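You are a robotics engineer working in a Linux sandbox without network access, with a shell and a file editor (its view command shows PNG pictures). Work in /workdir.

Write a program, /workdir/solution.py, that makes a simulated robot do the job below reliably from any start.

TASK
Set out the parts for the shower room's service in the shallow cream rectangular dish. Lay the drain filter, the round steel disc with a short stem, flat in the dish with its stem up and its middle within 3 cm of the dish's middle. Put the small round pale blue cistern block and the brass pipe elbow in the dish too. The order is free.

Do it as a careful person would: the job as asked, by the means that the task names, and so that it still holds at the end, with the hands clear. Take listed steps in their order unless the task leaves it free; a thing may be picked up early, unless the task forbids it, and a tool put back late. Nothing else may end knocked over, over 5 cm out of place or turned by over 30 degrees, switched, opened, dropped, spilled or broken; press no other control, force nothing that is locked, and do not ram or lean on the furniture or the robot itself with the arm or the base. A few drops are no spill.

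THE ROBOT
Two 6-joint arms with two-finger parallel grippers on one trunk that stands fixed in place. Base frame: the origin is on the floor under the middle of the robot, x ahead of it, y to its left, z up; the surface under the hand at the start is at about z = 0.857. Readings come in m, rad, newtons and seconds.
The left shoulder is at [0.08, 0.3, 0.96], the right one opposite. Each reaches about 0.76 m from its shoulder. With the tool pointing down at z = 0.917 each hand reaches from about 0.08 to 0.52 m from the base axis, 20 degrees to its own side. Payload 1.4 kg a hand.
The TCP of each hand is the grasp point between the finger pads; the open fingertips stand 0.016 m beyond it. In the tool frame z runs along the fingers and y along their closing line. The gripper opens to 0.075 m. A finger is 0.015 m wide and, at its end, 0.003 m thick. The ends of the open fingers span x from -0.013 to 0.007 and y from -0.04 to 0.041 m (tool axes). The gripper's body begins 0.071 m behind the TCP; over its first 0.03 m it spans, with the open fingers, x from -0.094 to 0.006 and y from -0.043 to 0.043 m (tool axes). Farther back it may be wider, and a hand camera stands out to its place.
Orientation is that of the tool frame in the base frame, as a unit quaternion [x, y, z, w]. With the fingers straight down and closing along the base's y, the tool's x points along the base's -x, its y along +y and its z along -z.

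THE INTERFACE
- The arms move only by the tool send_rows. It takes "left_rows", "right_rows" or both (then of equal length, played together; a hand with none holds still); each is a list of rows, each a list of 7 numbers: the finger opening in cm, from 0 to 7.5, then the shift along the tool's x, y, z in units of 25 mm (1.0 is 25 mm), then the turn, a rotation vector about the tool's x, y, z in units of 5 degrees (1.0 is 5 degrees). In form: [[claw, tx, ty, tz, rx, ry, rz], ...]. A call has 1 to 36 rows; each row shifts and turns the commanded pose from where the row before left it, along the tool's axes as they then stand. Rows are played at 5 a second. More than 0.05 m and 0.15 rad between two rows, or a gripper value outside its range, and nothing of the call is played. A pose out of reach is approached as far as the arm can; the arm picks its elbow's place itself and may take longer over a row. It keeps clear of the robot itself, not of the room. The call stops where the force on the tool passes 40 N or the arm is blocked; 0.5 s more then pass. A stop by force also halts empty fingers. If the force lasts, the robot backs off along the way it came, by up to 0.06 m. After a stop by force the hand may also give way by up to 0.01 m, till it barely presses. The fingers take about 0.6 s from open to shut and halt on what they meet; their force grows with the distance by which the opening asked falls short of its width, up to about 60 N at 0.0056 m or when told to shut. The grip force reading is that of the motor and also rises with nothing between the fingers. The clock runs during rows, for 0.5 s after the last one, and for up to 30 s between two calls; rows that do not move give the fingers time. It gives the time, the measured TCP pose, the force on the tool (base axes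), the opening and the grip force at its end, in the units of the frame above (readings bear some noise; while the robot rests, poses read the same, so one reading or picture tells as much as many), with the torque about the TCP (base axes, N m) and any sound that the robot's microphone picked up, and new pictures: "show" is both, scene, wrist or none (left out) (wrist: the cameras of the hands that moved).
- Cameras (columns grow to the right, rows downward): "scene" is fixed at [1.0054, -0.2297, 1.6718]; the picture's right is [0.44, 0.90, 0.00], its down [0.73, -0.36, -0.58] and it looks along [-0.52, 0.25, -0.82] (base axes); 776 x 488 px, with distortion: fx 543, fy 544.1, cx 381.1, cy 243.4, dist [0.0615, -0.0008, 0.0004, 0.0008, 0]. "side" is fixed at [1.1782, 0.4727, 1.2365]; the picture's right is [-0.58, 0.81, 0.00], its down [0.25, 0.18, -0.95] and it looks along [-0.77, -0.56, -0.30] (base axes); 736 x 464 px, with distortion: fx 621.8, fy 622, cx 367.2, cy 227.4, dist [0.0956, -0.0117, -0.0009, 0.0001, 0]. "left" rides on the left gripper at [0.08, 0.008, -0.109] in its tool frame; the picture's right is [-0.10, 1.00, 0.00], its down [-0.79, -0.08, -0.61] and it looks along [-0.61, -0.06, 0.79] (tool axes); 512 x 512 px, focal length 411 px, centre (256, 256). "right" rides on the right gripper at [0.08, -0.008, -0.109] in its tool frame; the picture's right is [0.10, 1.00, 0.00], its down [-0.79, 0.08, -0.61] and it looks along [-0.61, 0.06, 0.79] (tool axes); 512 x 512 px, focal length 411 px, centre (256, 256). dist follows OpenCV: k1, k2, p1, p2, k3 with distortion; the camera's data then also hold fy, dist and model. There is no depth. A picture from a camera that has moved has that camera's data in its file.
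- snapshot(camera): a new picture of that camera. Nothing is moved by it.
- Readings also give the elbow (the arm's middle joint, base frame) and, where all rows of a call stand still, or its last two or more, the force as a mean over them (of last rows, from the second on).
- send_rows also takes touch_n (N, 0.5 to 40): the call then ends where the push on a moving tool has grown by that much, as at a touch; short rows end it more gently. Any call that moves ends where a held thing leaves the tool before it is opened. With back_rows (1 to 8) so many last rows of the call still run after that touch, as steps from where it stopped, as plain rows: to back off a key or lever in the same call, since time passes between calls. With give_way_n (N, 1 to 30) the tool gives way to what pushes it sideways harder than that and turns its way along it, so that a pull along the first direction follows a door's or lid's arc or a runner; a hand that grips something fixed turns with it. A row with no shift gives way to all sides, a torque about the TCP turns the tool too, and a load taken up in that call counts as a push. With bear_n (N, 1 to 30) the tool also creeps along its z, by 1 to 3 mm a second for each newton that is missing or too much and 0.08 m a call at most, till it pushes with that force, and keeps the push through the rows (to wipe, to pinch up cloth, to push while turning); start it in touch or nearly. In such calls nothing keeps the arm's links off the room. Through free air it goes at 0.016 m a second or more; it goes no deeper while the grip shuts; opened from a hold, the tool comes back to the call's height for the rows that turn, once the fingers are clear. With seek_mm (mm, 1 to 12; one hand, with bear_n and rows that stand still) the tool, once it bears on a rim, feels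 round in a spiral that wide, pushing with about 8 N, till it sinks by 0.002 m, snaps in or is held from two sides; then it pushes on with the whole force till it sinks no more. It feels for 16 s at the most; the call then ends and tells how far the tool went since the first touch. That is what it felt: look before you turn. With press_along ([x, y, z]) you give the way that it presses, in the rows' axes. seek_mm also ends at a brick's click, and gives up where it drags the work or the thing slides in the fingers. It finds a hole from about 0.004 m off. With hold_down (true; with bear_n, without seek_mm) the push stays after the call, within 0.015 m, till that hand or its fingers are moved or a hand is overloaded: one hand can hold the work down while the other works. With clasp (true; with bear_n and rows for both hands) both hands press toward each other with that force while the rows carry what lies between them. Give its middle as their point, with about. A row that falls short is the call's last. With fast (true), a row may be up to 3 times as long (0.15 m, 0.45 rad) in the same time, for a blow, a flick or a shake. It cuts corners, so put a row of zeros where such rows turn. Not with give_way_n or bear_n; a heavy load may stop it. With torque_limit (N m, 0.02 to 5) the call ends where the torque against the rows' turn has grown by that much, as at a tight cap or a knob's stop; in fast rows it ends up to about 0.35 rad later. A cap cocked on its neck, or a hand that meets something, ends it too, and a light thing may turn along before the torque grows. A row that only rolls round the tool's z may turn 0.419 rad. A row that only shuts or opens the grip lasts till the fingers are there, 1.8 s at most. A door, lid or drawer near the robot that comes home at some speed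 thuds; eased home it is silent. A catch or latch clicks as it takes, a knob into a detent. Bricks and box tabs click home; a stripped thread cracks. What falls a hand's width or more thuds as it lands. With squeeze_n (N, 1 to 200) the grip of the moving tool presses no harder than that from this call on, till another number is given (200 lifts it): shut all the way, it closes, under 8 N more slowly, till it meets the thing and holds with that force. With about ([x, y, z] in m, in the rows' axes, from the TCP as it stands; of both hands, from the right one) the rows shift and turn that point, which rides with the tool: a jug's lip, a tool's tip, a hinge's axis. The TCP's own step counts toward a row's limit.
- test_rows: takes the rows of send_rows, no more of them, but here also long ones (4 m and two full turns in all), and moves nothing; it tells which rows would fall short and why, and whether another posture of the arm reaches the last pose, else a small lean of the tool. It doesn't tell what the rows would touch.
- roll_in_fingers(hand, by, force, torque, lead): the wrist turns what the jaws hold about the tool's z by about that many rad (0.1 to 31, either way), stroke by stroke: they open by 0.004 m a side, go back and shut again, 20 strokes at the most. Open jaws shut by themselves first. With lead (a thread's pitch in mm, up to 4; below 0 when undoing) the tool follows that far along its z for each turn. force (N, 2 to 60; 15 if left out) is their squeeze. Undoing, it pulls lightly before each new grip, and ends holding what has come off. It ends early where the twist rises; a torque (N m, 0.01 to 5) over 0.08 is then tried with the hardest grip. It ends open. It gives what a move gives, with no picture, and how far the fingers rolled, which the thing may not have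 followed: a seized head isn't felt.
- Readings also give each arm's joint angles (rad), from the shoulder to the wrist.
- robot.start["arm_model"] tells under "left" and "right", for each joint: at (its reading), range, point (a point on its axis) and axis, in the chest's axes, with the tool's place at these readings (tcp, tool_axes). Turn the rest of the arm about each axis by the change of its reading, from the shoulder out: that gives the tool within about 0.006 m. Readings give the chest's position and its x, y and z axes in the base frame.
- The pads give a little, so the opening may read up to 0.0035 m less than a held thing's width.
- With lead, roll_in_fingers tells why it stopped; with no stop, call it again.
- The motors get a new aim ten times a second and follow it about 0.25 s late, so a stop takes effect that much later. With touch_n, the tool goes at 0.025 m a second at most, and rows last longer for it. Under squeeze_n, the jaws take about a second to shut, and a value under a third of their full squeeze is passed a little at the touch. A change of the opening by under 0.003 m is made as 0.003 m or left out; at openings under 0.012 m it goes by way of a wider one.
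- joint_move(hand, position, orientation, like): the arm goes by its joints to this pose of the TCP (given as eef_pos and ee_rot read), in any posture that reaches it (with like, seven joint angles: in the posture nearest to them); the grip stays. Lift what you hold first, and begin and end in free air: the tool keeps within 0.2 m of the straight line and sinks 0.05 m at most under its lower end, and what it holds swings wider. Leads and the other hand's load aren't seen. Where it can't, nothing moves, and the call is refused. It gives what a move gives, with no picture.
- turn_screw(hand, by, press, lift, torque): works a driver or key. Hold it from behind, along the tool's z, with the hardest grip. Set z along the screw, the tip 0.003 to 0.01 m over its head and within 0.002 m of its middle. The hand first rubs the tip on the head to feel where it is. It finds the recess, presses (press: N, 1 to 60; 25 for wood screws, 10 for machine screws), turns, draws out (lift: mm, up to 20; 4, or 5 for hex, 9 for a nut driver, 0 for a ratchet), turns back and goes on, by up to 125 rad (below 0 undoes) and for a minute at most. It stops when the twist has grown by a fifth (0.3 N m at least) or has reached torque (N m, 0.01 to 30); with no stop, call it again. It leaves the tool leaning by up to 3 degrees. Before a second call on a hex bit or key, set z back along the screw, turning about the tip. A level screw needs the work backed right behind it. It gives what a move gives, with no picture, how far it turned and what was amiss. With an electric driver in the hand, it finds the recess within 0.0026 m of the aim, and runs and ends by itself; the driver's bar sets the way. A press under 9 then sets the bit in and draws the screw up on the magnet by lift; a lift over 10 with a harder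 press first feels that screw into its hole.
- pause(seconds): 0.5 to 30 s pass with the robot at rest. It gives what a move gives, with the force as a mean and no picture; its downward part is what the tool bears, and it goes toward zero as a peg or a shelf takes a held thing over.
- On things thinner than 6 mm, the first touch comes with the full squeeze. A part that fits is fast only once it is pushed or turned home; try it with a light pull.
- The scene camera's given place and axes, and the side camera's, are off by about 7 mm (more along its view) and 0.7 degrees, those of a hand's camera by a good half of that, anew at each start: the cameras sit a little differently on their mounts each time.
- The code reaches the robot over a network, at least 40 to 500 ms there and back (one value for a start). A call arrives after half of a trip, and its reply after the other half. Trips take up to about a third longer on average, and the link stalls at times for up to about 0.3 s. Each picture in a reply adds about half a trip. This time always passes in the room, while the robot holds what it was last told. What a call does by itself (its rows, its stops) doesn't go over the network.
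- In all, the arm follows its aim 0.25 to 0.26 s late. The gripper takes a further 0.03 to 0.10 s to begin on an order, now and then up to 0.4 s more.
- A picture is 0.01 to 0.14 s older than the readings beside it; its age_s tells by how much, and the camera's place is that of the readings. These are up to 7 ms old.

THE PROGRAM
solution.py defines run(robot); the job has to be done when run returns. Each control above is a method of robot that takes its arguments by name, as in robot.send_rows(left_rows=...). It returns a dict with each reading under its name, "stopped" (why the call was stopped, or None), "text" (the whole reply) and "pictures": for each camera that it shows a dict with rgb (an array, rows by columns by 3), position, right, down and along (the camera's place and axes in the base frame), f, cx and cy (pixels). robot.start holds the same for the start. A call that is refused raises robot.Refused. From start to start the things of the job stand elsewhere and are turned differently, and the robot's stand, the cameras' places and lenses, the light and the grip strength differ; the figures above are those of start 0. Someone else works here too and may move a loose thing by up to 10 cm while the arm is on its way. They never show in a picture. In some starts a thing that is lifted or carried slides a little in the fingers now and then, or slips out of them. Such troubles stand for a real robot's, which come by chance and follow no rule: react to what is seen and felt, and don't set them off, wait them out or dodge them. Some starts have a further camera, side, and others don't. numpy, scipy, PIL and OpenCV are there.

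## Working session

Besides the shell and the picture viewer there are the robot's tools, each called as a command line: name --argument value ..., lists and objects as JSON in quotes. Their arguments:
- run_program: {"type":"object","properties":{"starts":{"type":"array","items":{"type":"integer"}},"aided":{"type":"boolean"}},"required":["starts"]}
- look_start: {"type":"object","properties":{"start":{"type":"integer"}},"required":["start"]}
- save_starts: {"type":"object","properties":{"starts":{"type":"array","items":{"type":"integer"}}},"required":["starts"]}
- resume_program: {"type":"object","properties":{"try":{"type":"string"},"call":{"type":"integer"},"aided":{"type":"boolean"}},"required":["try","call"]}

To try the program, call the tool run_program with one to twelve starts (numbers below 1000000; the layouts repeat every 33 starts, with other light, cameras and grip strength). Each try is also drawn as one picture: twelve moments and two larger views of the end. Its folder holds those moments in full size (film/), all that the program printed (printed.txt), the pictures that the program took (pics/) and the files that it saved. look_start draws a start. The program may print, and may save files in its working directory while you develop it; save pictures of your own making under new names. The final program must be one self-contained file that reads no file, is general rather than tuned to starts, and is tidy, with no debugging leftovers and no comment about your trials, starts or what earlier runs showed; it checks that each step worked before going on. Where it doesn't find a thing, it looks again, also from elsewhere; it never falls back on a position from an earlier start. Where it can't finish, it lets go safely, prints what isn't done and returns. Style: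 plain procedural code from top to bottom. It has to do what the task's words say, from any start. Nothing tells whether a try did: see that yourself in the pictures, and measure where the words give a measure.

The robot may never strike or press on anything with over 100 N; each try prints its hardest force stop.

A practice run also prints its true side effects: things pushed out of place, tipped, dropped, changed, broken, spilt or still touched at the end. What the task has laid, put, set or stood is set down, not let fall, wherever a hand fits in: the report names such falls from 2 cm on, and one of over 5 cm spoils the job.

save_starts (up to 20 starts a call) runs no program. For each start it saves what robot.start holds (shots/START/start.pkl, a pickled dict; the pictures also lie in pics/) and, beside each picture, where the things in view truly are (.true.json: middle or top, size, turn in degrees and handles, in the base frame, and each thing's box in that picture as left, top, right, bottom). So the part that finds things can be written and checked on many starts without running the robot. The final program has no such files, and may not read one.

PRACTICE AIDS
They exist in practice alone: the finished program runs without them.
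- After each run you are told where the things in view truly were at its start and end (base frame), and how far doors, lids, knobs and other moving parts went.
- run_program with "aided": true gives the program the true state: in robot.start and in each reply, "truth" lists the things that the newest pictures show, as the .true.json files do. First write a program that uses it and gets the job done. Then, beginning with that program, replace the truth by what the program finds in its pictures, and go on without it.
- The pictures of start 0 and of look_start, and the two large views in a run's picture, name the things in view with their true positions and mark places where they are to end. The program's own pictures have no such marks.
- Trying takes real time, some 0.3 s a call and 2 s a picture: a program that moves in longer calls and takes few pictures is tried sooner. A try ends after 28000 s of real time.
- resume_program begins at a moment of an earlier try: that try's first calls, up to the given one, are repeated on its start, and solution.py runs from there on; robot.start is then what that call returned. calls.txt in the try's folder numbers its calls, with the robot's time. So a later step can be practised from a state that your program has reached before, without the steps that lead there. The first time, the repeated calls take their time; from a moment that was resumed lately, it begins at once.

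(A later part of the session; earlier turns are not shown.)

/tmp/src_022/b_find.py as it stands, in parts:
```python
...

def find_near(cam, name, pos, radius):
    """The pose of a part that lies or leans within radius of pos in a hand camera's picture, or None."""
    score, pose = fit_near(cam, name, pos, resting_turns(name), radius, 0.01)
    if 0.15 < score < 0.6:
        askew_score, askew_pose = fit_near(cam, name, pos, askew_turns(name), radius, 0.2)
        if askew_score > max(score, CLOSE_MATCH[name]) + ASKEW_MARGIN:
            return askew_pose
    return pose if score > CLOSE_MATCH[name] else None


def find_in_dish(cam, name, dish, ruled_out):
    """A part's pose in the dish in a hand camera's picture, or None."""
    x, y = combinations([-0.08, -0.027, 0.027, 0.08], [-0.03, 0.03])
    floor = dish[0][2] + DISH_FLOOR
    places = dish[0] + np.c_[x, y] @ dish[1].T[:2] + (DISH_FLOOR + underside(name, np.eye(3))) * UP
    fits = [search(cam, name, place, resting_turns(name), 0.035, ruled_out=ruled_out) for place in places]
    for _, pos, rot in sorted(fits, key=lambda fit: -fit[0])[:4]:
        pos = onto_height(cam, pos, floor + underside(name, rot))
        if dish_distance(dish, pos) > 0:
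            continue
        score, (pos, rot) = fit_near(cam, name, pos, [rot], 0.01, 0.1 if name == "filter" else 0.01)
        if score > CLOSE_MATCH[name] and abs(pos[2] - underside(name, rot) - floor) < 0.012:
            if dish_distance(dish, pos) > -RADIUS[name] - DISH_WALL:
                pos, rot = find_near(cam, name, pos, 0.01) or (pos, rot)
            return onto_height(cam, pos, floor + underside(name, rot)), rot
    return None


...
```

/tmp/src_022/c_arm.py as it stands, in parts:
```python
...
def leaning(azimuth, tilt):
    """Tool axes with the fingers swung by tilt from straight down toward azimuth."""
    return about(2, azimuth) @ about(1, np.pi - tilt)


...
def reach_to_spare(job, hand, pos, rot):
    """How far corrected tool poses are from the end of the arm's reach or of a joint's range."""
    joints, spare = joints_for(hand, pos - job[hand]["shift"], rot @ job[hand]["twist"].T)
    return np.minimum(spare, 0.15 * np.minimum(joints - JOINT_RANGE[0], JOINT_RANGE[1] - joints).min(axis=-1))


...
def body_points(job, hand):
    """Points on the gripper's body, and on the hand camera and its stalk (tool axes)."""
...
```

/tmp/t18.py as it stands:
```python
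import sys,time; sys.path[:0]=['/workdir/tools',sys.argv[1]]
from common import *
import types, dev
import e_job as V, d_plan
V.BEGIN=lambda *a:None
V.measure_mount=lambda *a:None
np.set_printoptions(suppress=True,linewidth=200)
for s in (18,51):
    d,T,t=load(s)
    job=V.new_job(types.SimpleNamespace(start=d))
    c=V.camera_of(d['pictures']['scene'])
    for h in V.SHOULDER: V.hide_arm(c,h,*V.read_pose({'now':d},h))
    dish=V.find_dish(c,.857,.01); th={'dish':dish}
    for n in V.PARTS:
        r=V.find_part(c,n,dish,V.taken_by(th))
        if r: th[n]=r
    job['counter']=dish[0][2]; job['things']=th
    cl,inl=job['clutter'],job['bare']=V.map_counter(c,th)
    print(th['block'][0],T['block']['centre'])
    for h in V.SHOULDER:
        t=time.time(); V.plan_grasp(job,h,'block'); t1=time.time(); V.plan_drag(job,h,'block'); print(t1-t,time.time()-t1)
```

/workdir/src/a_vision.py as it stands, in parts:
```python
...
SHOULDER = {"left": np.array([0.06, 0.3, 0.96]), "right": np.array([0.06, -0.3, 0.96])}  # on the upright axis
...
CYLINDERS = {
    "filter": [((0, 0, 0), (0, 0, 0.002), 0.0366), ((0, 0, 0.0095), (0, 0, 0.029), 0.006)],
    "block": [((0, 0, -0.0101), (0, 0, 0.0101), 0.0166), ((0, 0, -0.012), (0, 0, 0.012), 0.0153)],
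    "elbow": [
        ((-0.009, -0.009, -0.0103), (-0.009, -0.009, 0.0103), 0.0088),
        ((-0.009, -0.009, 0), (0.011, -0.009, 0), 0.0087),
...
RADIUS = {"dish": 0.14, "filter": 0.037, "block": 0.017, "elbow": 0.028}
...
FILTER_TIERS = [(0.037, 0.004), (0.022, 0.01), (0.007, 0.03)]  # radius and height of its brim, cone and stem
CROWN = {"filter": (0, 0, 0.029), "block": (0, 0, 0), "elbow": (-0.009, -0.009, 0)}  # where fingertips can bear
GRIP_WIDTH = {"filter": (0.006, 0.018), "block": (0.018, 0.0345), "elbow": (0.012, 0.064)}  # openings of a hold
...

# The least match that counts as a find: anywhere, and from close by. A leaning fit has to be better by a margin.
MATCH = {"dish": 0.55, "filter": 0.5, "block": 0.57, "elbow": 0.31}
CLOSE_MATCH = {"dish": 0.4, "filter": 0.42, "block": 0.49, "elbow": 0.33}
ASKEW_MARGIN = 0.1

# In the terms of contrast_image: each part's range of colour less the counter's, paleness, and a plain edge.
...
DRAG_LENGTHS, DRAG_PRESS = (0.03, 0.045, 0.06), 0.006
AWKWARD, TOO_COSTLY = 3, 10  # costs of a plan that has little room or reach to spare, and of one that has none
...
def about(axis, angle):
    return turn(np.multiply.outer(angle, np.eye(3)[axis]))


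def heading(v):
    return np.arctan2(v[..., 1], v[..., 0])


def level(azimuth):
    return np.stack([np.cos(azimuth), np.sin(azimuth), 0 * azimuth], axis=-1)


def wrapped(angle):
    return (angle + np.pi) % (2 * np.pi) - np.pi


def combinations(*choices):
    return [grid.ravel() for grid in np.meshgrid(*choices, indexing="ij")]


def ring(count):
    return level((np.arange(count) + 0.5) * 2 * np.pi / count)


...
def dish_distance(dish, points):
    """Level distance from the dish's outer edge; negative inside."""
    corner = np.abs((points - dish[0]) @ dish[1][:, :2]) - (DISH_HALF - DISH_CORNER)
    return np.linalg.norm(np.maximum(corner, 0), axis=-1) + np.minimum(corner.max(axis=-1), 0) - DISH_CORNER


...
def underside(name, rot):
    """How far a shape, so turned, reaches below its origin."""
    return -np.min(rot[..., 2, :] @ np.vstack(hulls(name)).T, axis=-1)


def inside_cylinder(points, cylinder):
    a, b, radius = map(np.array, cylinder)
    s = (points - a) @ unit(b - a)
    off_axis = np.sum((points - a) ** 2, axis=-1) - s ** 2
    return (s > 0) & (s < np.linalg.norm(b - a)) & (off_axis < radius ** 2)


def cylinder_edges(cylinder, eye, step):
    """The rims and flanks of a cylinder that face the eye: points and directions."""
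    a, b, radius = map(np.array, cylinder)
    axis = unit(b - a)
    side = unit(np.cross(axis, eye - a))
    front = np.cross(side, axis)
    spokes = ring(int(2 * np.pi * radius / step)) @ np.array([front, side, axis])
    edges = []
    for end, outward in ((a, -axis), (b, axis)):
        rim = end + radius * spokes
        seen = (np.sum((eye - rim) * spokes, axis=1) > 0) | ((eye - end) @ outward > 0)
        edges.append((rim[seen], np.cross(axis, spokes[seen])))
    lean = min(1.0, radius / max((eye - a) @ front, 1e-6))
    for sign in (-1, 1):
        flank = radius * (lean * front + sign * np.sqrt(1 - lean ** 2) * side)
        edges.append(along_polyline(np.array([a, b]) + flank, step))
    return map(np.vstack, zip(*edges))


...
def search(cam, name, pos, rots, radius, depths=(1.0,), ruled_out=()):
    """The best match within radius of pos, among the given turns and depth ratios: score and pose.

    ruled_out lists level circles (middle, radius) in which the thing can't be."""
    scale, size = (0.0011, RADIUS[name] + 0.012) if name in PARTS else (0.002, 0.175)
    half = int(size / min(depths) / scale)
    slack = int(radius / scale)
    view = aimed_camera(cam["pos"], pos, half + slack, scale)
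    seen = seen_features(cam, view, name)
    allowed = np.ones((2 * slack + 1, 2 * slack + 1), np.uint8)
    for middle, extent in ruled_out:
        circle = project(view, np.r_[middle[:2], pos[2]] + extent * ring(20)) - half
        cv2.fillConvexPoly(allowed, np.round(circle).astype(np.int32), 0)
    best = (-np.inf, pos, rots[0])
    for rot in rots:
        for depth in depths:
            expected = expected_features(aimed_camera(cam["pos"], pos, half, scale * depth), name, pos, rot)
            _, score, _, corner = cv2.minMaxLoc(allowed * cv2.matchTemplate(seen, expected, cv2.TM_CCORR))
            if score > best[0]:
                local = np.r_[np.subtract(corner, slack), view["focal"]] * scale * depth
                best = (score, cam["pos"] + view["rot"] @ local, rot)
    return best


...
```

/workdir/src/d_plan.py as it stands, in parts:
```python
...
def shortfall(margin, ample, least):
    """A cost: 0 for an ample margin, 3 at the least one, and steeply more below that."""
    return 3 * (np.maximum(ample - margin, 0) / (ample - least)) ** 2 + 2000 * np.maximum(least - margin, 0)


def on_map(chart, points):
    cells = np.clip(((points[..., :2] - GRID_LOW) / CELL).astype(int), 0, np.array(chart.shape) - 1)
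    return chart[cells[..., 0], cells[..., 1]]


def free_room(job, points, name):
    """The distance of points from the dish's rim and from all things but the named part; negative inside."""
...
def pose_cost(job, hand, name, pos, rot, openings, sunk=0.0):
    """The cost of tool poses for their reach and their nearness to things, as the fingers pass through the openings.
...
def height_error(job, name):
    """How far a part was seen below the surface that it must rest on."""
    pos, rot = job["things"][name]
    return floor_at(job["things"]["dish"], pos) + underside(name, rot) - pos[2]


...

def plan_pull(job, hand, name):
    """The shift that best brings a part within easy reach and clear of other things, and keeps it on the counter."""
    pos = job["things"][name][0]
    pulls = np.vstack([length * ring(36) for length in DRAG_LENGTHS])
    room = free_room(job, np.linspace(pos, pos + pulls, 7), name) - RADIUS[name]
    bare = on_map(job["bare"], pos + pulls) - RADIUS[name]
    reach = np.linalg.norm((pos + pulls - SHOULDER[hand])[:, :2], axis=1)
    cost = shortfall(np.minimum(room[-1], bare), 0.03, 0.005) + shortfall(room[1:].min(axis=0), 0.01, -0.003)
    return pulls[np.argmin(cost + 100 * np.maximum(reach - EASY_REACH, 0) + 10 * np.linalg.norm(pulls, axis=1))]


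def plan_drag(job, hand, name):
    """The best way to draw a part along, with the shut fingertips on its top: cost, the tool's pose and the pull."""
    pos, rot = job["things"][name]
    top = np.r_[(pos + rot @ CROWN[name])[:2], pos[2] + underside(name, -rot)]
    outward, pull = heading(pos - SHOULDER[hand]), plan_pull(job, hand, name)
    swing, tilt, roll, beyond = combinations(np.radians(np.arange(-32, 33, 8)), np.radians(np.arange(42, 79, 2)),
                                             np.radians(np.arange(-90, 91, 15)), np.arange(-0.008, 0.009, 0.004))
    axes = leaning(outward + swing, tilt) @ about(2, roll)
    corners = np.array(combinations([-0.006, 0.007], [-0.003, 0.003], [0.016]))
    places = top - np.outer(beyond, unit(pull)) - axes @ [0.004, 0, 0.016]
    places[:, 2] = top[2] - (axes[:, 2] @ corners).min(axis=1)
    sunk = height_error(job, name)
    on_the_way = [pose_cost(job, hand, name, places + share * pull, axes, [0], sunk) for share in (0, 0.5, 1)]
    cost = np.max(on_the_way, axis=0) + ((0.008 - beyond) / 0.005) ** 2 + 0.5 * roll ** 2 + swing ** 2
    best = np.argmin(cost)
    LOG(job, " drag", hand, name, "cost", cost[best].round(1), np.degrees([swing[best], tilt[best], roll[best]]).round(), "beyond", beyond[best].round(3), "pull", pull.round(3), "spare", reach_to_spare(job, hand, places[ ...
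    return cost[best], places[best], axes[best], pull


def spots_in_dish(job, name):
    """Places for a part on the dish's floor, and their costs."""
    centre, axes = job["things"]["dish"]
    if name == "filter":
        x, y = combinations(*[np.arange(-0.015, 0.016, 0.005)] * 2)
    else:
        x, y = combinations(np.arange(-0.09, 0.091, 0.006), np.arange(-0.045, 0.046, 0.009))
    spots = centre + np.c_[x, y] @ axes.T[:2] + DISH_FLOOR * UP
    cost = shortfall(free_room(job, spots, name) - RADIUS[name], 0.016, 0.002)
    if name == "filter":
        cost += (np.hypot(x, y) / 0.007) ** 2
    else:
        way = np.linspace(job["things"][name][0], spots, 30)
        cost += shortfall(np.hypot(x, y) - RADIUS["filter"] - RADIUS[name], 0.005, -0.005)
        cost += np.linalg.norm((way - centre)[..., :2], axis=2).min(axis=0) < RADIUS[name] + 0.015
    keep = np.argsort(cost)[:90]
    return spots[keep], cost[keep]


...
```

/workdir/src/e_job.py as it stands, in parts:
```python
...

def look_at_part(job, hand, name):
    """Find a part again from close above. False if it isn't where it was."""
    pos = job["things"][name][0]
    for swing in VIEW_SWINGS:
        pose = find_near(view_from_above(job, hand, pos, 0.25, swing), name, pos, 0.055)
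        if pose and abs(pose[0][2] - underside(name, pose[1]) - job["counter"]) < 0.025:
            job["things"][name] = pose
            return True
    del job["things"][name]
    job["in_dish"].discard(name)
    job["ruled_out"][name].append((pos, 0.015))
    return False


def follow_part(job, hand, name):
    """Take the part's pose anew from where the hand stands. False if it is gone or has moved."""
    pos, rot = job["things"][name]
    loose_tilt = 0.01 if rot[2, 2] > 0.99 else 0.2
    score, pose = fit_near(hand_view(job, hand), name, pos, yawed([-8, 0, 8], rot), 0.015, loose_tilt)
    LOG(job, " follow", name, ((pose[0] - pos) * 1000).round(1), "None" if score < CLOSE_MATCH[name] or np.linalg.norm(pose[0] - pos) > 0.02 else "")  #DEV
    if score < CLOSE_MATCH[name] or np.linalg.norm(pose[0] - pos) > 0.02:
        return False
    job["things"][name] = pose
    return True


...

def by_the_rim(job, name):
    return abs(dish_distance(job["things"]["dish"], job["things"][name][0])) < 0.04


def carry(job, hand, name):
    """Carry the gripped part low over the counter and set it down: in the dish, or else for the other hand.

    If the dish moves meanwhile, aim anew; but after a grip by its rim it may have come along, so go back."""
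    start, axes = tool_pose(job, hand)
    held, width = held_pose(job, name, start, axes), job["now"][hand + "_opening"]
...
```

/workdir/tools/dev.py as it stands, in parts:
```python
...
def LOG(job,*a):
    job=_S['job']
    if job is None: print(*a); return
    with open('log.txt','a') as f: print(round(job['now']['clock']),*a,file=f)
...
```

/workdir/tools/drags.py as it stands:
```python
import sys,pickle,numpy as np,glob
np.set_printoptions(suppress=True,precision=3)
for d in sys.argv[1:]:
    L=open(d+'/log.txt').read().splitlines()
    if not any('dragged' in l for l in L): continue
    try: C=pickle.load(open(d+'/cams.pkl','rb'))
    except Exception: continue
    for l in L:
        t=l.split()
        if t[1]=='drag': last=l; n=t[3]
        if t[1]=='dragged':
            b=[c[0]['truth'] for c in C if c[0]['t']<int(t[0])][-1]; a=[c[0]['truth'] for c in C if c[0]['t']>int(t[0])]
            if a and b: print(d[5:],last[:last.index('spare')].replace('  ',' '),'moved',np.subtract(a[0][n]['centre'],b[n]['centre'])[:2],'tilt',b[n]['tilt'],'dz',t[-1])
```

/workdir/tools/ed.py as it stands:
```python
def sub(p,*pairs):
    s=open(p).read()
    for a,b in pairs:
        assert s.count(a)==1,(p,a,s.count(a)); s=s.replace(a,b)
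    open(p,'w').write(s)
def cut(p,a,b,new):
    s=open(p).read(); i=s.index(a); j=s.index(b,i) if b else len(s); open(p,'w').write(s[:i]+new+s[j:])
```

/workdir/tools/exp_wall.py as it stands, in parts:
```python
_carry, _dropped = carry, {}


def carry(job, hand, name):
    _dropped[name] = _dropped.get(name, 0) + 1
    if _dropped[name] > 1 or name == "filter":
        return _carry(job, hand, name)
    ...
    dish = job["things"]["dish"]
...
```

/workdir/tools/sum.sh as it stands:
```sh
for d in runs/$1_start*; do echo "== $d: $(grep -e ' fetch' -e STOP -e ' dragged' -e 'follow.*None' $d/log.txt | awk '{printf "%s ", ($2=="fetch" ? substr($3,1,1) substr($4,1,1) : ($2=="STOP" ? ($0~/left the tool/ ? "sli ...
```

```bash
cd /workdir && python3 - <<'E'
import sys; sys.path.insert(0,'tools')
from ed import sub,cut
sub('src/a_vision.py',('CROWN = {"filter": (0, 0, 0.029),','CROWN = {"filter": (0, 0, 0.026),'),
('''# The least match that counts as a find: anywhere, and from close by. A leaning fit has to be better by a margin.
''','''# The least match that counts as a find: anywhere, from close by, and where the dish's wall may hide some of a part.
'''),
('''ASKEW_MARGIN = 0.1
''','''HALF_HIDDEN_MATCH = {"filter": 0.36, "block": 0.39, "elbow": 0.29}
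ASKEW_MARGIN = 0.1  # a leaning fit has to be that much better
'''),
('''def cylinder_edges(''','''def extent(name, rot, azimuths):
    """How far a part, so turned, extends from its crown toward each azimuth."""
    points = CROWN[name] + np.arange(0.0005, 0.035, 0.001)[:, None, None] * level(azimuths) @ rot
    return 0.001 * np.any([inside_cylinder(points, cylinder) for cylinder in CYLINDERS[name]], axis=0).sum(axis=0)


def cylinder_edges('''),
('for middle, extent in ruled_out:','for middle, spread in ruled_out:'),('+ extent * ring(20)','+ spread * ring(20)'))
cut('src/d_plan.py','def plan_pull(','def spots_in_dish','''def plan_pull(job, hand, name):
    """The shift that best brings a part nearer and clear of other things, and keeps it on the counter."""
    pos = job["things"][name][0]
    length, aside = combinations(DRAG_LENGTHS, np.radians(np.arange(-80, 81, 10)))
    pulls = length[:, None] * level(heading(SHOULDER[hand] - pos) + aside)
    room = free_room(job, np.linspace(pos + pulls / 3, pos + pulls, 5), name) - RADIUS[name]
    bare = on_map(job["bare"], pos + pulls) - RADIUS[name]
    cost = shortfall(room.min(axis=0), 0.015, 0.003) + shortfall(np.minimum(room[-1], bare), 0.03, 0.005)
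    return pulls[np.argmin(cost + 2 * aside ** 2 - 60 * length)]


def plan_drag(job, hand, name):
    """The best way to draw a part along with the shut fingertips: its cost, the tool's pose and the pull.

    The tips hook over the part's far edge. Where they can't, they bear on its top, which takes flat fingers."""
    pos, rot = job["things"][name]
    top = np.r_[(pos + rot @ CROWN[name])[:2], pos[2] + underside(name, -rot)]
    pull = plan_pull(job, hand, name)
    swing, tilt, roll, across = combinations(np.radians(np.arange(-32, 33, 8)), np.radians(np.arange(46, 79, 2)),
                                             np.radians(np.arange(-90, 91, 15)), [-0.4, 0, 0.25, 0.5, 1.25, 1.5])
    azimuth, overhang = heading(pos - SHOULDER[hand]) + swing, 0.016 * np.maximum(across - 1, 0)
    beyond = np.minimum(across, 1) * extent(name, rot, azimuth) + overhang
    axes = leaning(azimuth, tilt) @ about(2, roll)
    corners = np.array(combinations([-0.006, 0.007], [-0.003, 0.003], [0.016]))
    places = top + beyond[:, None] * level(azimuth) - axes @ [0.004, 0, 0.016]
    places[:, 2] = top[2] - (axes[:, 2] @ corners).min(axis=1) - 0.7 * overhang / np.tan(tilt)
    sunk = height_error(job, name)
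    cost = np.max([pose_cost(job, hand, name, places + share * pull, axes, [0], sunk) for share in (0, 0.5, 1)], axis=0)
    cost += 2.5 * (1.5 - across) ** 2 + TOO_COSTLY * ((across < 1) & (tilt < np.radians(63)))
    cost += 0.5 * roll ** 2 + swing ** 2 + 2 * wrapped(heading(-pull) - azimuth) ** 2
    best = np.argmin(cost)
    LOG(job, " drag", hand, name, "cost", cost[best].round(1), np.degrees([swing[best], tilt[best], roll[best]]).round(), "across", across[best], "pull", pull.round(3), "spare", reach_to_spare(job, hand, places[best], axes[best]).round(3), "body", ((places[best] + body_points(job, hand) @ axes[best].T)[:, 2].min() + sunk - job["counter"]).round(3), "dist", np.linalg.norm((pos - SHOULDER[hand])[:2]).round(3))  #DEV
    return cost[best], places[best], axes[best], pull


''')
sub('src/b_find.py',('def find_near(cam, name, pos, radius):','def find_near(cam, name, pos, radius, least):'),
('max(score, CLOSE_MATCH[name]) + ASKEW_MARGIN','max(score, CLOSE_MATCH[name]) + ASKEW_MARGIN'),
('return pose if score > CLOSE_MATCH[name] else None','return pose if score > least else None'),
('find_near(cam, name, pos, 0.01)','find_near(cam, name, pos, 0.01, CLOSE_MATCH[name])'))
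sub('src/e_job.py',('''def by_the_rim(job, name):
    return abs(dish_distance(job["things"]["dish"], job["things"][name][0])) < 0.04


''',''),
('''def look_at_part(''','''def by_the_rim(job, name):
    return abs(dish_distance(job["things"]["dish"], job["things"][name][0])) < 0.04


def least_match(job, name):
    return HALF_HIDDEN_MATCH[name] if by_the_rim(job, name) else CLOSE_MATCH[name]


def look_at_part('''),
('name, pos, 0.055)','name, pos, 0.055, least_match(job, name))'),
('"None" if score < CLOSE_MATCH[name] or','"None" if score < least_match(job, name) or'),
('    if score < CLOSE_MATCH[name] or np','    if score < least_match(job, name) or np'))
E
export OMP_NUM_THREADS=1 OPENBLAS_NUM_THREADS=1; python3 /tmp/t18.py /workdir/src; python3 tools/build.py tools/exp_wall.py
```

```text
[ 0.80621882 -0.02157616  0.8752822 ] [0.788, -0.029, 0.872]
 grasp left block cost 335.6 az 0.0 tilt 58.0 hi 0.006 sh 0.006 open 0.068 grip 9 spare -0.096
 drag left block cost 86.5 [-16.  74.  90.] across -0.4 pull [-0.027  0.054  0.   ] spare -0.019 body 0.005 dist 0.813
0.8946096897125244 2.3488423824310303
 grasp right block cost 279.9 az -8.0 tilt 58.0 hi 0.006 sh 0.006 open 0.068 grip 8 spare -0.082
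 drag right block cost 34.1 [-16.  76.  75.] across -0.4 pull [-0.052 -0.03  -0.   ] spare -0.004 body 0.004 dist 0.796
0.524620532989502 2.457463502883911
[ 0.78849544 -0.03056023  0.87447306] [0.788, -0.029, 0.875]
 grasp left block cost 284.2 az 0.0 tilt 58.0 hi 0.006 sh 0.006 open 0.068 grip 9 spare -0.084
 drag left block cost 51.8 [ 16.  72. -90.] across -0.4 pull [-0.026  0.054  0.   ] spare -0.009 body 0.008 dist 0.8
0.9501364231109619 2.5508177280426025
 grasp right block cost 202.6 az 0.0 tilt 58.0 hi 0.006 sh 0.006 open 0.068 grip 9 spare -0.06
 drag right block cost 10.6 [  8.  76. -60.] across 0.0 pull [-0.052 -0.03  -0.   ] spare 0.004 body 0.008 dist 0.777
0.6030592918395996 2.7710816860198975
1391 lines
unused: set()
```

run_program --starts '[99,100,101,111,107,117]' --aided true

```text
start 99: the program ran to its end; ended at 328 s after 150 calls; force stops 0; side effects: none; picture: runs/027_start99/film.png
truly, at the start (base frame, m): drain hair trap middle [0.662, 0.261, 0.876], turned -14.0 degrees; cream welcome tray top [0.623, 0.015, 0.865], turned 81.0 degrees; cistern block middle [0.736, -0.2, 0.873], turned -92.0 degrees; cream welcome tray middle [0.623, 0.015, 0.871], turned 81.0 degrees; brass elbow middle [0.494, -0.264, 0.872], turned 107.0 degrees; sewing things drawer middle [0.608, -0.553, 0.685], slid to 0.0 (shut 0.0, open 0.304); rechargeable cell middle [0.775, -0.366, 0.872], turned -100.0 degrees; rechargeable cell middle [0.779, -0.329, 0.872], turned -99.0 degrees; rechargeable cell middle [0.782, -0.298, 0.872], turned -98.0 degrees; cell tray middle [0.818, -0.334, 0.87], turned -97.0 degrees; flat key middle [0.79, -0.449, 0.864], turned 103.0 degrees; spare soaps drawer middle [0.675, 0.025, 0.685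], slid to 0.0 (shut 0.0, open 0.304); plain soap round middle [0.834, 0.238, 0.87], turned 83.0 degrees; wind-up torch middle [0.538, -0.725, 0.883], turned -77.0 degrees
truly, at the end (base frame, m): drain hair trap middle [0.619, 0.013, 0.88], turned -37.0 degrees; cream welcome tray top [0.623, 0.015, 0.865], turned 81.0 degrees; cistern block middle [0.575, -0.051, 0.877], turned -100.0 degrees; cream welcome tray middle [0.623, 0.015, 0.871], turned 81.0 degrees; brass elbow middle [0.639, -0.066, 0.876], turned 144.0 degrees
truly, parts that move: sewing things drawer slides from 0 (shut) to 304 (open) mm: 0 at the start, 0 to 0 on the way, 0 at the end; spare soaps drawer slides from 0 (shut) to 304 (open) mm: 0 at the start, 0 to 0 on the way, 0 at the end; door keys drawer slides from 0 (shut) to 304 (open) mm: 0 at the start, 0 to 0 on the way, 0 at the end; cell test key slides from 0 (shut) to 3 (open) mm: -0 at the start, -0 to -0 on the way, -0 at the end

start 100: the program ran to its end; ended at 535 s after 254 calls; force stops 0; side effects: none; picture: runs/027_start100/film.png
truly, at the start (base frame, m): drain hair trap middle [0.615, 0.297, 0.869], turned 134.0 degrees; cream welcome tray top [0.588, 0.046, 0.858], turned -174.0 degrees; cistern block middle [0.728, -0.095, 0.866], turned -84.0 degrees; cream welcome tray middle [0.588, 0.046, 0.864], turned -174.0 degrees; brass elbow middle [0.729, -0.244, 0.865], turned 140.0 degrees; plain soap round middle [0.778, 0.33, 0.863], turned 93.0 degrees; spare soaps drawer middle [0.657, 0.094, 0.678], slid to 0.0 (shut 0.0, open 0.304); plain soap round middle [0.784, 0.21, 0.863], turned 93.0 degrees; plain soap round middle [0.796, 0.271, 0.863], turned 93.0 degrees; sewing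 things drawer middle [0.684, -0.487, 0.678], slid to 0.0 (shut 0.0, open 0.304); rechargeable cell middle [0.818, -0.276, 0.865], turned -91.0 degrees; rechargeable cell middle [0.816, -0.239, 0.865], turned -89.0 degrees; rechargeable cell middle [0.815, -0.207, 0.865], turned -89.0 degrees; travel bottle middle [0.823, 0.442, 0.902], turned 93.0 degrees
truly, at the end (base frame, m): drain hair trap middle [0.588, 0.043, 0.873], turned 119.0 degrees; cream welcome tray top [0.587, 0.049, 0.858], turned -173.0 degrees; cistern block middle [0.505, 0.007, 0.875], turned -40.0 degrees; cream welcome tray middle [0.587, 0.049, 0.864], turned -173.0 degrees; brass elbow middle [0.515, 0.061, 0.869], turned -160.0 degrees
truly, parts that move: spare soaps drawer slides from 0 (shut) to 304 (open) mm: 0 at the start, 0 to 0 on the way, 0 at the end; sewing things drawer slides from 0 (shut) to 304 (open) mm: 0 at the start, 0 to 0 on the way, 0 at the end; cell test key slides from 0 (shut) to 3 (open) mm: -0 at the start, -0 to -0 on the way, -0 at the end; door keys drawer slides from 0 (shut) to 304 (open) mm: 0 at the start, 0 to 0 on the way, 0 at the end

start 101: the program ran to its end; ended at 517 s after 243 calls; force stops 0; side effects: none; picture: runs/027_start101/film.png
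truly, at the start (base frame, m): drain hair trap middle [0.701, 0.282, 0.881], turned 70.0 degrees; cream welcome tray top [0.66, -0.001, 0.87], turned 75.0 degrees; cistern block middle [0.751, -0.198, 0.878], turned -14.0 degrees; cream welcome tray middle [0.66, -0.001, 0.876], turned 75.0 degrees; brass elbow middle [0.597, -0.23, 0.877], turned -147.0 degrees; rechargeable cell middle [0.806, -0.343, 0.877], turned -96.0 degrees; rechargeable cell middle [0.8, -0.412, 0.877], turned -98.0 degrees; sewing things drawer middle [0.64, -0.604, 0.69], slid to 0.0 (shut 0.0, open 0.304); spare soaps drawer middle [0.687, -0.024, 0.69], slid to 0.0 (shut 0.0, open 0.304)
truly, at the end (base frame, m): drain hair trap middle [0.652, -0.012, 0.885], turned 47.0 degrees; cream welcome tray top [0.659, -0.001, 0.87], turned 75.0 degrees; cistern block middle [0.605, -0.05, 0.882], turned -1.0 degrees; cream welcome tray middle [0.659, -0.001, 0.876], turned 75.0 degrees; brass elbow middle [0.671, -0.067, 0.881], turned -157.0 degrees
truly, parts that move: sewing things drawer slides from 0 (shut) to 304 (open) mm: 0 at the start, 0 to 0 on the way, 0 at the end; spare soaps drawer slides from 0 (shut) to 304 (open) mm: 0 at the start, 0 to 0 on the way, 0 at the end; cell test key slides from 0 (shut) to 3 (open) mm: -0 at the start, -0 to -0 on the way, -0 at the end; door keys drawer slides from 0 (shut) to 304 (open) mm: 0 at the start, 0 to 0 on the way, 0 at the end

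start 111: the program ran to its end; ended at 436 s after 216 calls; force stops 0; side effects: none; picture: runs/027_start111/film.png
truly, at the start (base frame, m): drain hair trap middle [0.58, 0.268, 0.873], turned 13.0 degrees; cream welcome tray top [0.602, 0.111, 0.862], turned -171.0 degrees; cistern block middle [0.728, -0.198, 0.87], turned -178.0 degrees; cream welcome tray middle [0.602, 0.111, 0.868], turned -171.0 degrees; brass elbow middle [0.562, -0.233, 0.869], turned -87.0 degrees; sewing things drawer middle [0.639, -0.535, 0.682], slid to 0.0 (shut 0.0, open 0.304); rechargeable cell middle [0.793, -0.3, 0.869], turned -94.0 degrees; rechargeable cell middle [0.792, -0.337, 0.869], turned -96.0 degrees; rechargeable cell middle [0.795, -0.268, 0.869], turned -94.0 degrees; plain soap round middle [0.807, 0.27, 0.867], turned 87.0 degrees; spare soaps drawer middle [0.664, 0.046, 0.682], slid to 0.0 (shut 0.0, open 0.304); plain soap round middle [0.802, 0.15, 0.867], turned 87.0 degrees; plain soap round middle [0.82, 0.21, 0.867], turned 87.0 degrees; cell tray middle [0.832, -0.301, 0.867], turned -93.0 degrees; flat key middle [0.813, -0.418, 0.862], turned 107.0 degrees; torch switch middle [0.55, -0.722, 0.903], slid to -0.0 (shut 0.0, open 0.003)
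truly, at the end (base frame, m): drain hair trap middle [0.605, 0.119, 0.877], turned -2.0 degrees; cream welcome tray top [0.602, 0.111, 0.862], turned -171.0 degrees; cistern block middle [0.679, 0.123, 0.874], turned 80.0 degrees; cream welcome tray middle [0.602, 0.111, 0.868], turned -171.0 degrees; brass elbow middle [0.543, 0.088, 0.882], turned -123.0 degrees
truly, parts that move: sewing things drawer slides from 0 (shut) to 304 (open) mm: 0 at the start, 0 to 0 on the way, 0 at the end; spare soaps drawer slides from 0 (shut) to 304 (open) mm: 0 at the start, 0 to 0 on the way, 0 at the end; torch switch slides from 0 (shut) to 3 (open) mm: -0 at the start, -0 to -0 on the way, -0 at the end; cell test key slides from 0 (shut) to 3 (open) mm: -0 at the start, -0 to -0 on the way, -0 at the end; door keys drawer slides from 0 (shut) to 304 (open) mm: 0 at the start, 0 to 0 on the way, 0 at the end

start 107: the program ran to its end; ended at 382 s after 180 calls; force stops 0; side effects: none; picture: runs/027_start107/film.png
truly, at the start (base frame, m): drain hair trap middle [0.585, 0.242, 0.879], turned -121.0 degrees; cream welcome tray top [0.661, -0.003, 0.868], turned 14.0 degrees; cistern block middle [0.76, -0.181, 0.876], turned -153.0 degrees; cream welcome tray middle [0.661, -0.003, 0.874], turned 14.0 degrees; brass elbow middle [0.552, -0.214, 0.875], turned 175.0 degrees; plain soap round middle [0.777, 0.304, 0.873], turned 96.0 degrees; plain soap round middle [0.798, 0.246, 0.873], turned 96.0 degrees; plain soap round middle [0.789, 0.184, 0.873], turned 96.0 degrees; spare soaps drawer middle [0.669, 0.061, 0.688], slid to 0.0 (shut 0.0, open 0.304); travel bottle middle [0.815, 0.418, 0.913], turned 96.0 degrees; spare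 cells drawer middle [0.607, 0.64, 0.688], slid to 0.0 (shut 0.0, open 0.304); sewing things drawer middle [0.73, -0.518, 0.688], slid to 0.0 (shut 0.0, open 0.304)
truly, at the end (base frame, m): drain hair trap middle [0.656, 0.012, 0.883], turned -141.0 degrees; cream welcome tray top [0.657, 0.012, 0.868], turned 13.0 degrees; cistern block middle [0.592, -0.022, 0.88], turned -132.0 degrees; cream welcome tray middle [0.657, 0.012, 0.874], turned 13.0 degrees; brass elbow middle [0.595, 0.035, 0.879], turned -115.0 degrees
truly, parts that move: spare soaps drawer slides from 0 (shut) to 304 (open) mm: 0 at the start, 0 to 0 on the way, 0 at the end; spare cells drawer slides from 0 (shut) to 304 (open) mm: 0 at the start, 0 to 0 on the way, 0 at the end; sewing things drawer slides from 0 (shut) to 304 (open) mm: 0 at the start, 0 to 0 on the way, 0 at the end; door keys drawer slides from 0 (shut) to 304 (open) mm: 0 at the start, 0 to 0 on the way, 0 at the end; cell test key slides from 0 (shut) to 3 (open) mm: -0 at the start, -0 to -0 on the way, -0 at the end

start 117: the program ran to its end; ended at 553 s after 230 calls; force stops 0; side effects: none; picture: runs/027_start117/film.png
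truly, at the start (base frame, m): drain hair trap middle [0.654, 0.281, 0.877], turned -145.0 degrees; cream welcome tray top [0.603, 0.062, 0.866], turned -9.0 degrees; cistern block middle [0.788, -0.029, 0.874], turned 21.0 degrees; cream welcome tray middle [0.603, 0.062, 0.872], turned -9.0 degrees; brass elbow middle [0.615, -0.131, 0.873], turned 168.0 degrees; spare soaps drawer middle [0.69, 0.115, 0.686], slid to 0.0 (shut 0.0, open 0.304); sewing things drawer middle [0.718, -0.466, 0.686], slid to 0.0 (shut 0.0, open 0.304); plain soap round middle [0.812, 0.352, 0.871], turned 93.0 degrees; plain soap round middle [0.818, 0.232, 0.871], turned 93.0 degrees; plain soap round middle [0.83, 0.292, 0.871], turned 93.0 degrees
truly, at the end (base frame, m): drain hair trap middle [0.601, 0.066, 0.881], turned -166.0 degrees; cream welcome tray top [0.601, 0.064, 0.866], turned -9.0 degrees; cistern block middle [0.653, 0.034, 0.883], turned 35.0 degrees; cream welcome tray middle [0.601, 0.064, 0.872], turned -9.0 degrees; brass elbow middle [0.535, 0.051, 0.877], turned 167.0 degrees
truly, parts that move: spare soaps drawer slides from 0 (shut) to 304 (open) mm: 0 at the start, 0 to 0 on the way, 0 at the end; sewing things drawer slides from 0 (shut) to 304 (open) mm: 0 at the start, 0 to 0 on the way, 0 at the end; cell test key slides from 0 (shut) to 3 (open) mm: -0 at the start, -0 to -0 on the way, -0 at the end; door keys drawer slides from 0 (shut) to 304 (open) mm: 0 at the start, 0 to 0 on the way, 0 at the end
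```

```bash
cd /workdir && sh tools/sum.sh 027; python3 tools/drags.py runs/027* | cut -c1-190
```

```text
== runs/027_start100: fl follow fl er er dragged er dragged br bl dragged br dragged er dragged er br 
126 TRUTH-dropped elbow 0.023 [0.643, -0.04, 0.865] tilt 0 279 TRUTH-dropped block 0.02 [0.702, -0.049, 0.871] tilt 90 535 TRUTH OK filter -0,6 h4 tilt0 | elbow 70,-21 h2 tilt0 | block 87,32 h1 tilt90 535 END {'block', 'filter', 'elbow'} 
== runs/027_start101: fl er er br br dragged br follow br follow br dragged br dragged br dragged br 
92 TRUTH-dropped elbow 0.025 [0.626, -0.13, 0.885] tilt 32 200 TRUTH-dropped block 0.02 [0.721, -0.126, 0.886] tilt 49 517 TRUTH OK filter -12,4 h4 tilt0 | elbow -61,-29 h3 tilt0 | block -61,39 h4 tilt0 517 END {'block', 'elbow', 'filter'} 
== runs/027_start107: fl er follow er er dragged br dragged br br er 
124 TRUTH-dropped elbow 0.022 [0.631, -0.108, 0.875] tilt 0 254 TRUTH-dropped block 0.017 [0.683, -0.096, 0.876] tilt 0 382 TRUTH OK filter -1,0 h4 tilt0 | elbow -55,36 h3 tilt0 | block -71,-19 h4 tilt0 382 END {'elbow', 'filter', 'block'} 
== runs/027_start111: fl er el dragged el br bl dragged bl dragged bl slip bl slip bl 
90 TRUTH-dropped elbow 0.022 [0.63, 0.014, 0.878] tilt 90 234 TRUTH-dropped block 0.02 [0.661, 0.021, 0.875] tilt 90 436 TRUTH OK filter -4,-7 h4 tilt0 | elbow 62,13 h-4 tilt90 | block -78,0 h4 tilt180 436 END {'elbow', 'filter', 'block'} 
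== runs/027_start117: fl er er br br dragged br dragged br dragged br dragged br br 
115 TRUTH-dropped elbow 0.022 [0.604, -0.029, 0.873] tilt 0 477 TRUTH-dropped block 0.019 [0.688, -0.059, 0.879] tilt 90 553 TRUTH OK filter -0,2 h4 tilt0 | elbow -63,-23 h2 tilt0 | block 56,-21 h3 tilt90 553 END {'elbow', 'block', 'filter'} 
== runs/027_start99: fl er er slip er br br 
100 TRUTH-dropped elbow 0.024 [0.569, -0.126, 0.872] tilt 0 239 TRUTH-dropped block 0.018 [0.702, -0.12, 0.873] tilt 0 327 TRUTH OK filter -3,4 h4 tilt0 | elbow -77,-28 h2 tilt0 | block -73,37 h4 tilt0 327 END {'elbow', 'filter', 'block'} 
027_start100 147 drag right elbow cost 1.0 [ 32. 54. -15.] across 1.25 pull [-0.008 -0.059 -0.  ]  moved [0.001 0.   ] tilt 0 dz -10.1]
027_start100 194 drag right elbow cost 0.7 [ 32. 54. -15.] across 1.25 pull [-0.018 -0.057 -0.  ]  moved [-0.001  0.   ] tilt 0 dz -8.6]
027_start100 301 drag left block cost 6.4 [ 8. 66. -60.] across 1.25 pull [-0.045 -0.04  0.  ]  moved [-0.017 -0.001] tilt 90 dz -17.6]
027_start100 348 drag right block cost 1.9 [ 32. 62. -30.] across 1.5 pull [ 0.011 -0.059 -0.  ]  moved [ 0.011 -0.054] tilt 90 dz -5.7]
027_start100 391 drag right elbow cost 0.7 [ 32. 54. -15.] across 1.25 pull [-0.018 -0.057 -0.  ]  moved [-0.008 -0.053] tilt 0 dz -4.4]
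027_start101 245 drag right block cost 2.1 [ 32. 66. -45.] across 1.5 pull [ 0.006 -0.06 -0.  ]  moved [0. 0.] tilt 49 dz -9.2]
027_start101 353 drag right block cost 2.0 [ 32. 64. -45.] across 1.5 pull [ 0.005 -0.06 -0.  ]  moved [ 0.    -0.001] tilt 49 dz ]
027_start101 397 drag right block cost 0.6 [ 16. 64. -30.] across 1.5 pull [-0.034 -0.049 -0.  ]  moved [0.002 0.004] tilt 50 dz -16.6]
027_start101 438 drag right block cost 0.8 [ 32. 60. -45.] across 1.5 pull [-0.025 -0.055 -0.  ]  moved [-0.021 -0.05 ] tilt 0 dz 0.4]
027_start107 144 drag right elbow cost 0.3 [24. 54. 0.] across 1.5 pull [-0.031 -0.051 -0.  ]  moved [-0.014 -0.015] tilt 0 dz ]
027_start107 186 drag right block cost 0.5 [ 0. 68. -60.] across 1.5 pull [-0.059 -0.01 -0.  ]  moved [-0.055 -0.011] tilt 0 dz ]
027_start111 108 drag left elbow cost 1.2 [32. 52. 0.] across 1.5 pull [-0.044 -0.041 0.  ]  moved [-0.036 -0.031] tilt 90 dz -1.5]
027_start111 252 drag left block cost 0.9 [ 32. 58. -30.] across 1.5 pull [-0.05 -0.034 0.  ]  moved [-0.012 -0.007] tilt 90 dz -14.4]
027_start111 295 drag left block cost 0.8 [ 32. 56. -15.] across 1.5 pull [-0.05 -0.033 0.  ]  moved [-0.043 -0.03 ] tilt 90 dz -3.5]
027_start117 224 drag right block cost 17.4 [ 16. 78. -60.] across 0.0 pull [-0.046 0.038 -0.  ]  moved [-0.038  0.032] tilt 0 dz -0.1]
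027_start117 274 drag right block cost 9.9 [-24. 68. 90.] across 0.5 pull [-0.016 0.025 -0.  ]  moved [-0.008  0.014] tilt 0 dz -2.1]
027_start117 348 drag right block cost 8.2 [ 24. 70. -75.] across 0.5 pull [-0.026 -0.054 -0.  ]  moved [-0.013 -0.034] tilt 0 dz -3.2]
027_start117 399 drag right block cost 1.9 [ 32. 68. -75.] across 1.25 pull [-0.018 -0.057 -0.  ]  moved [-0.016 -0.038] tilt 0 dz -0.5]
```

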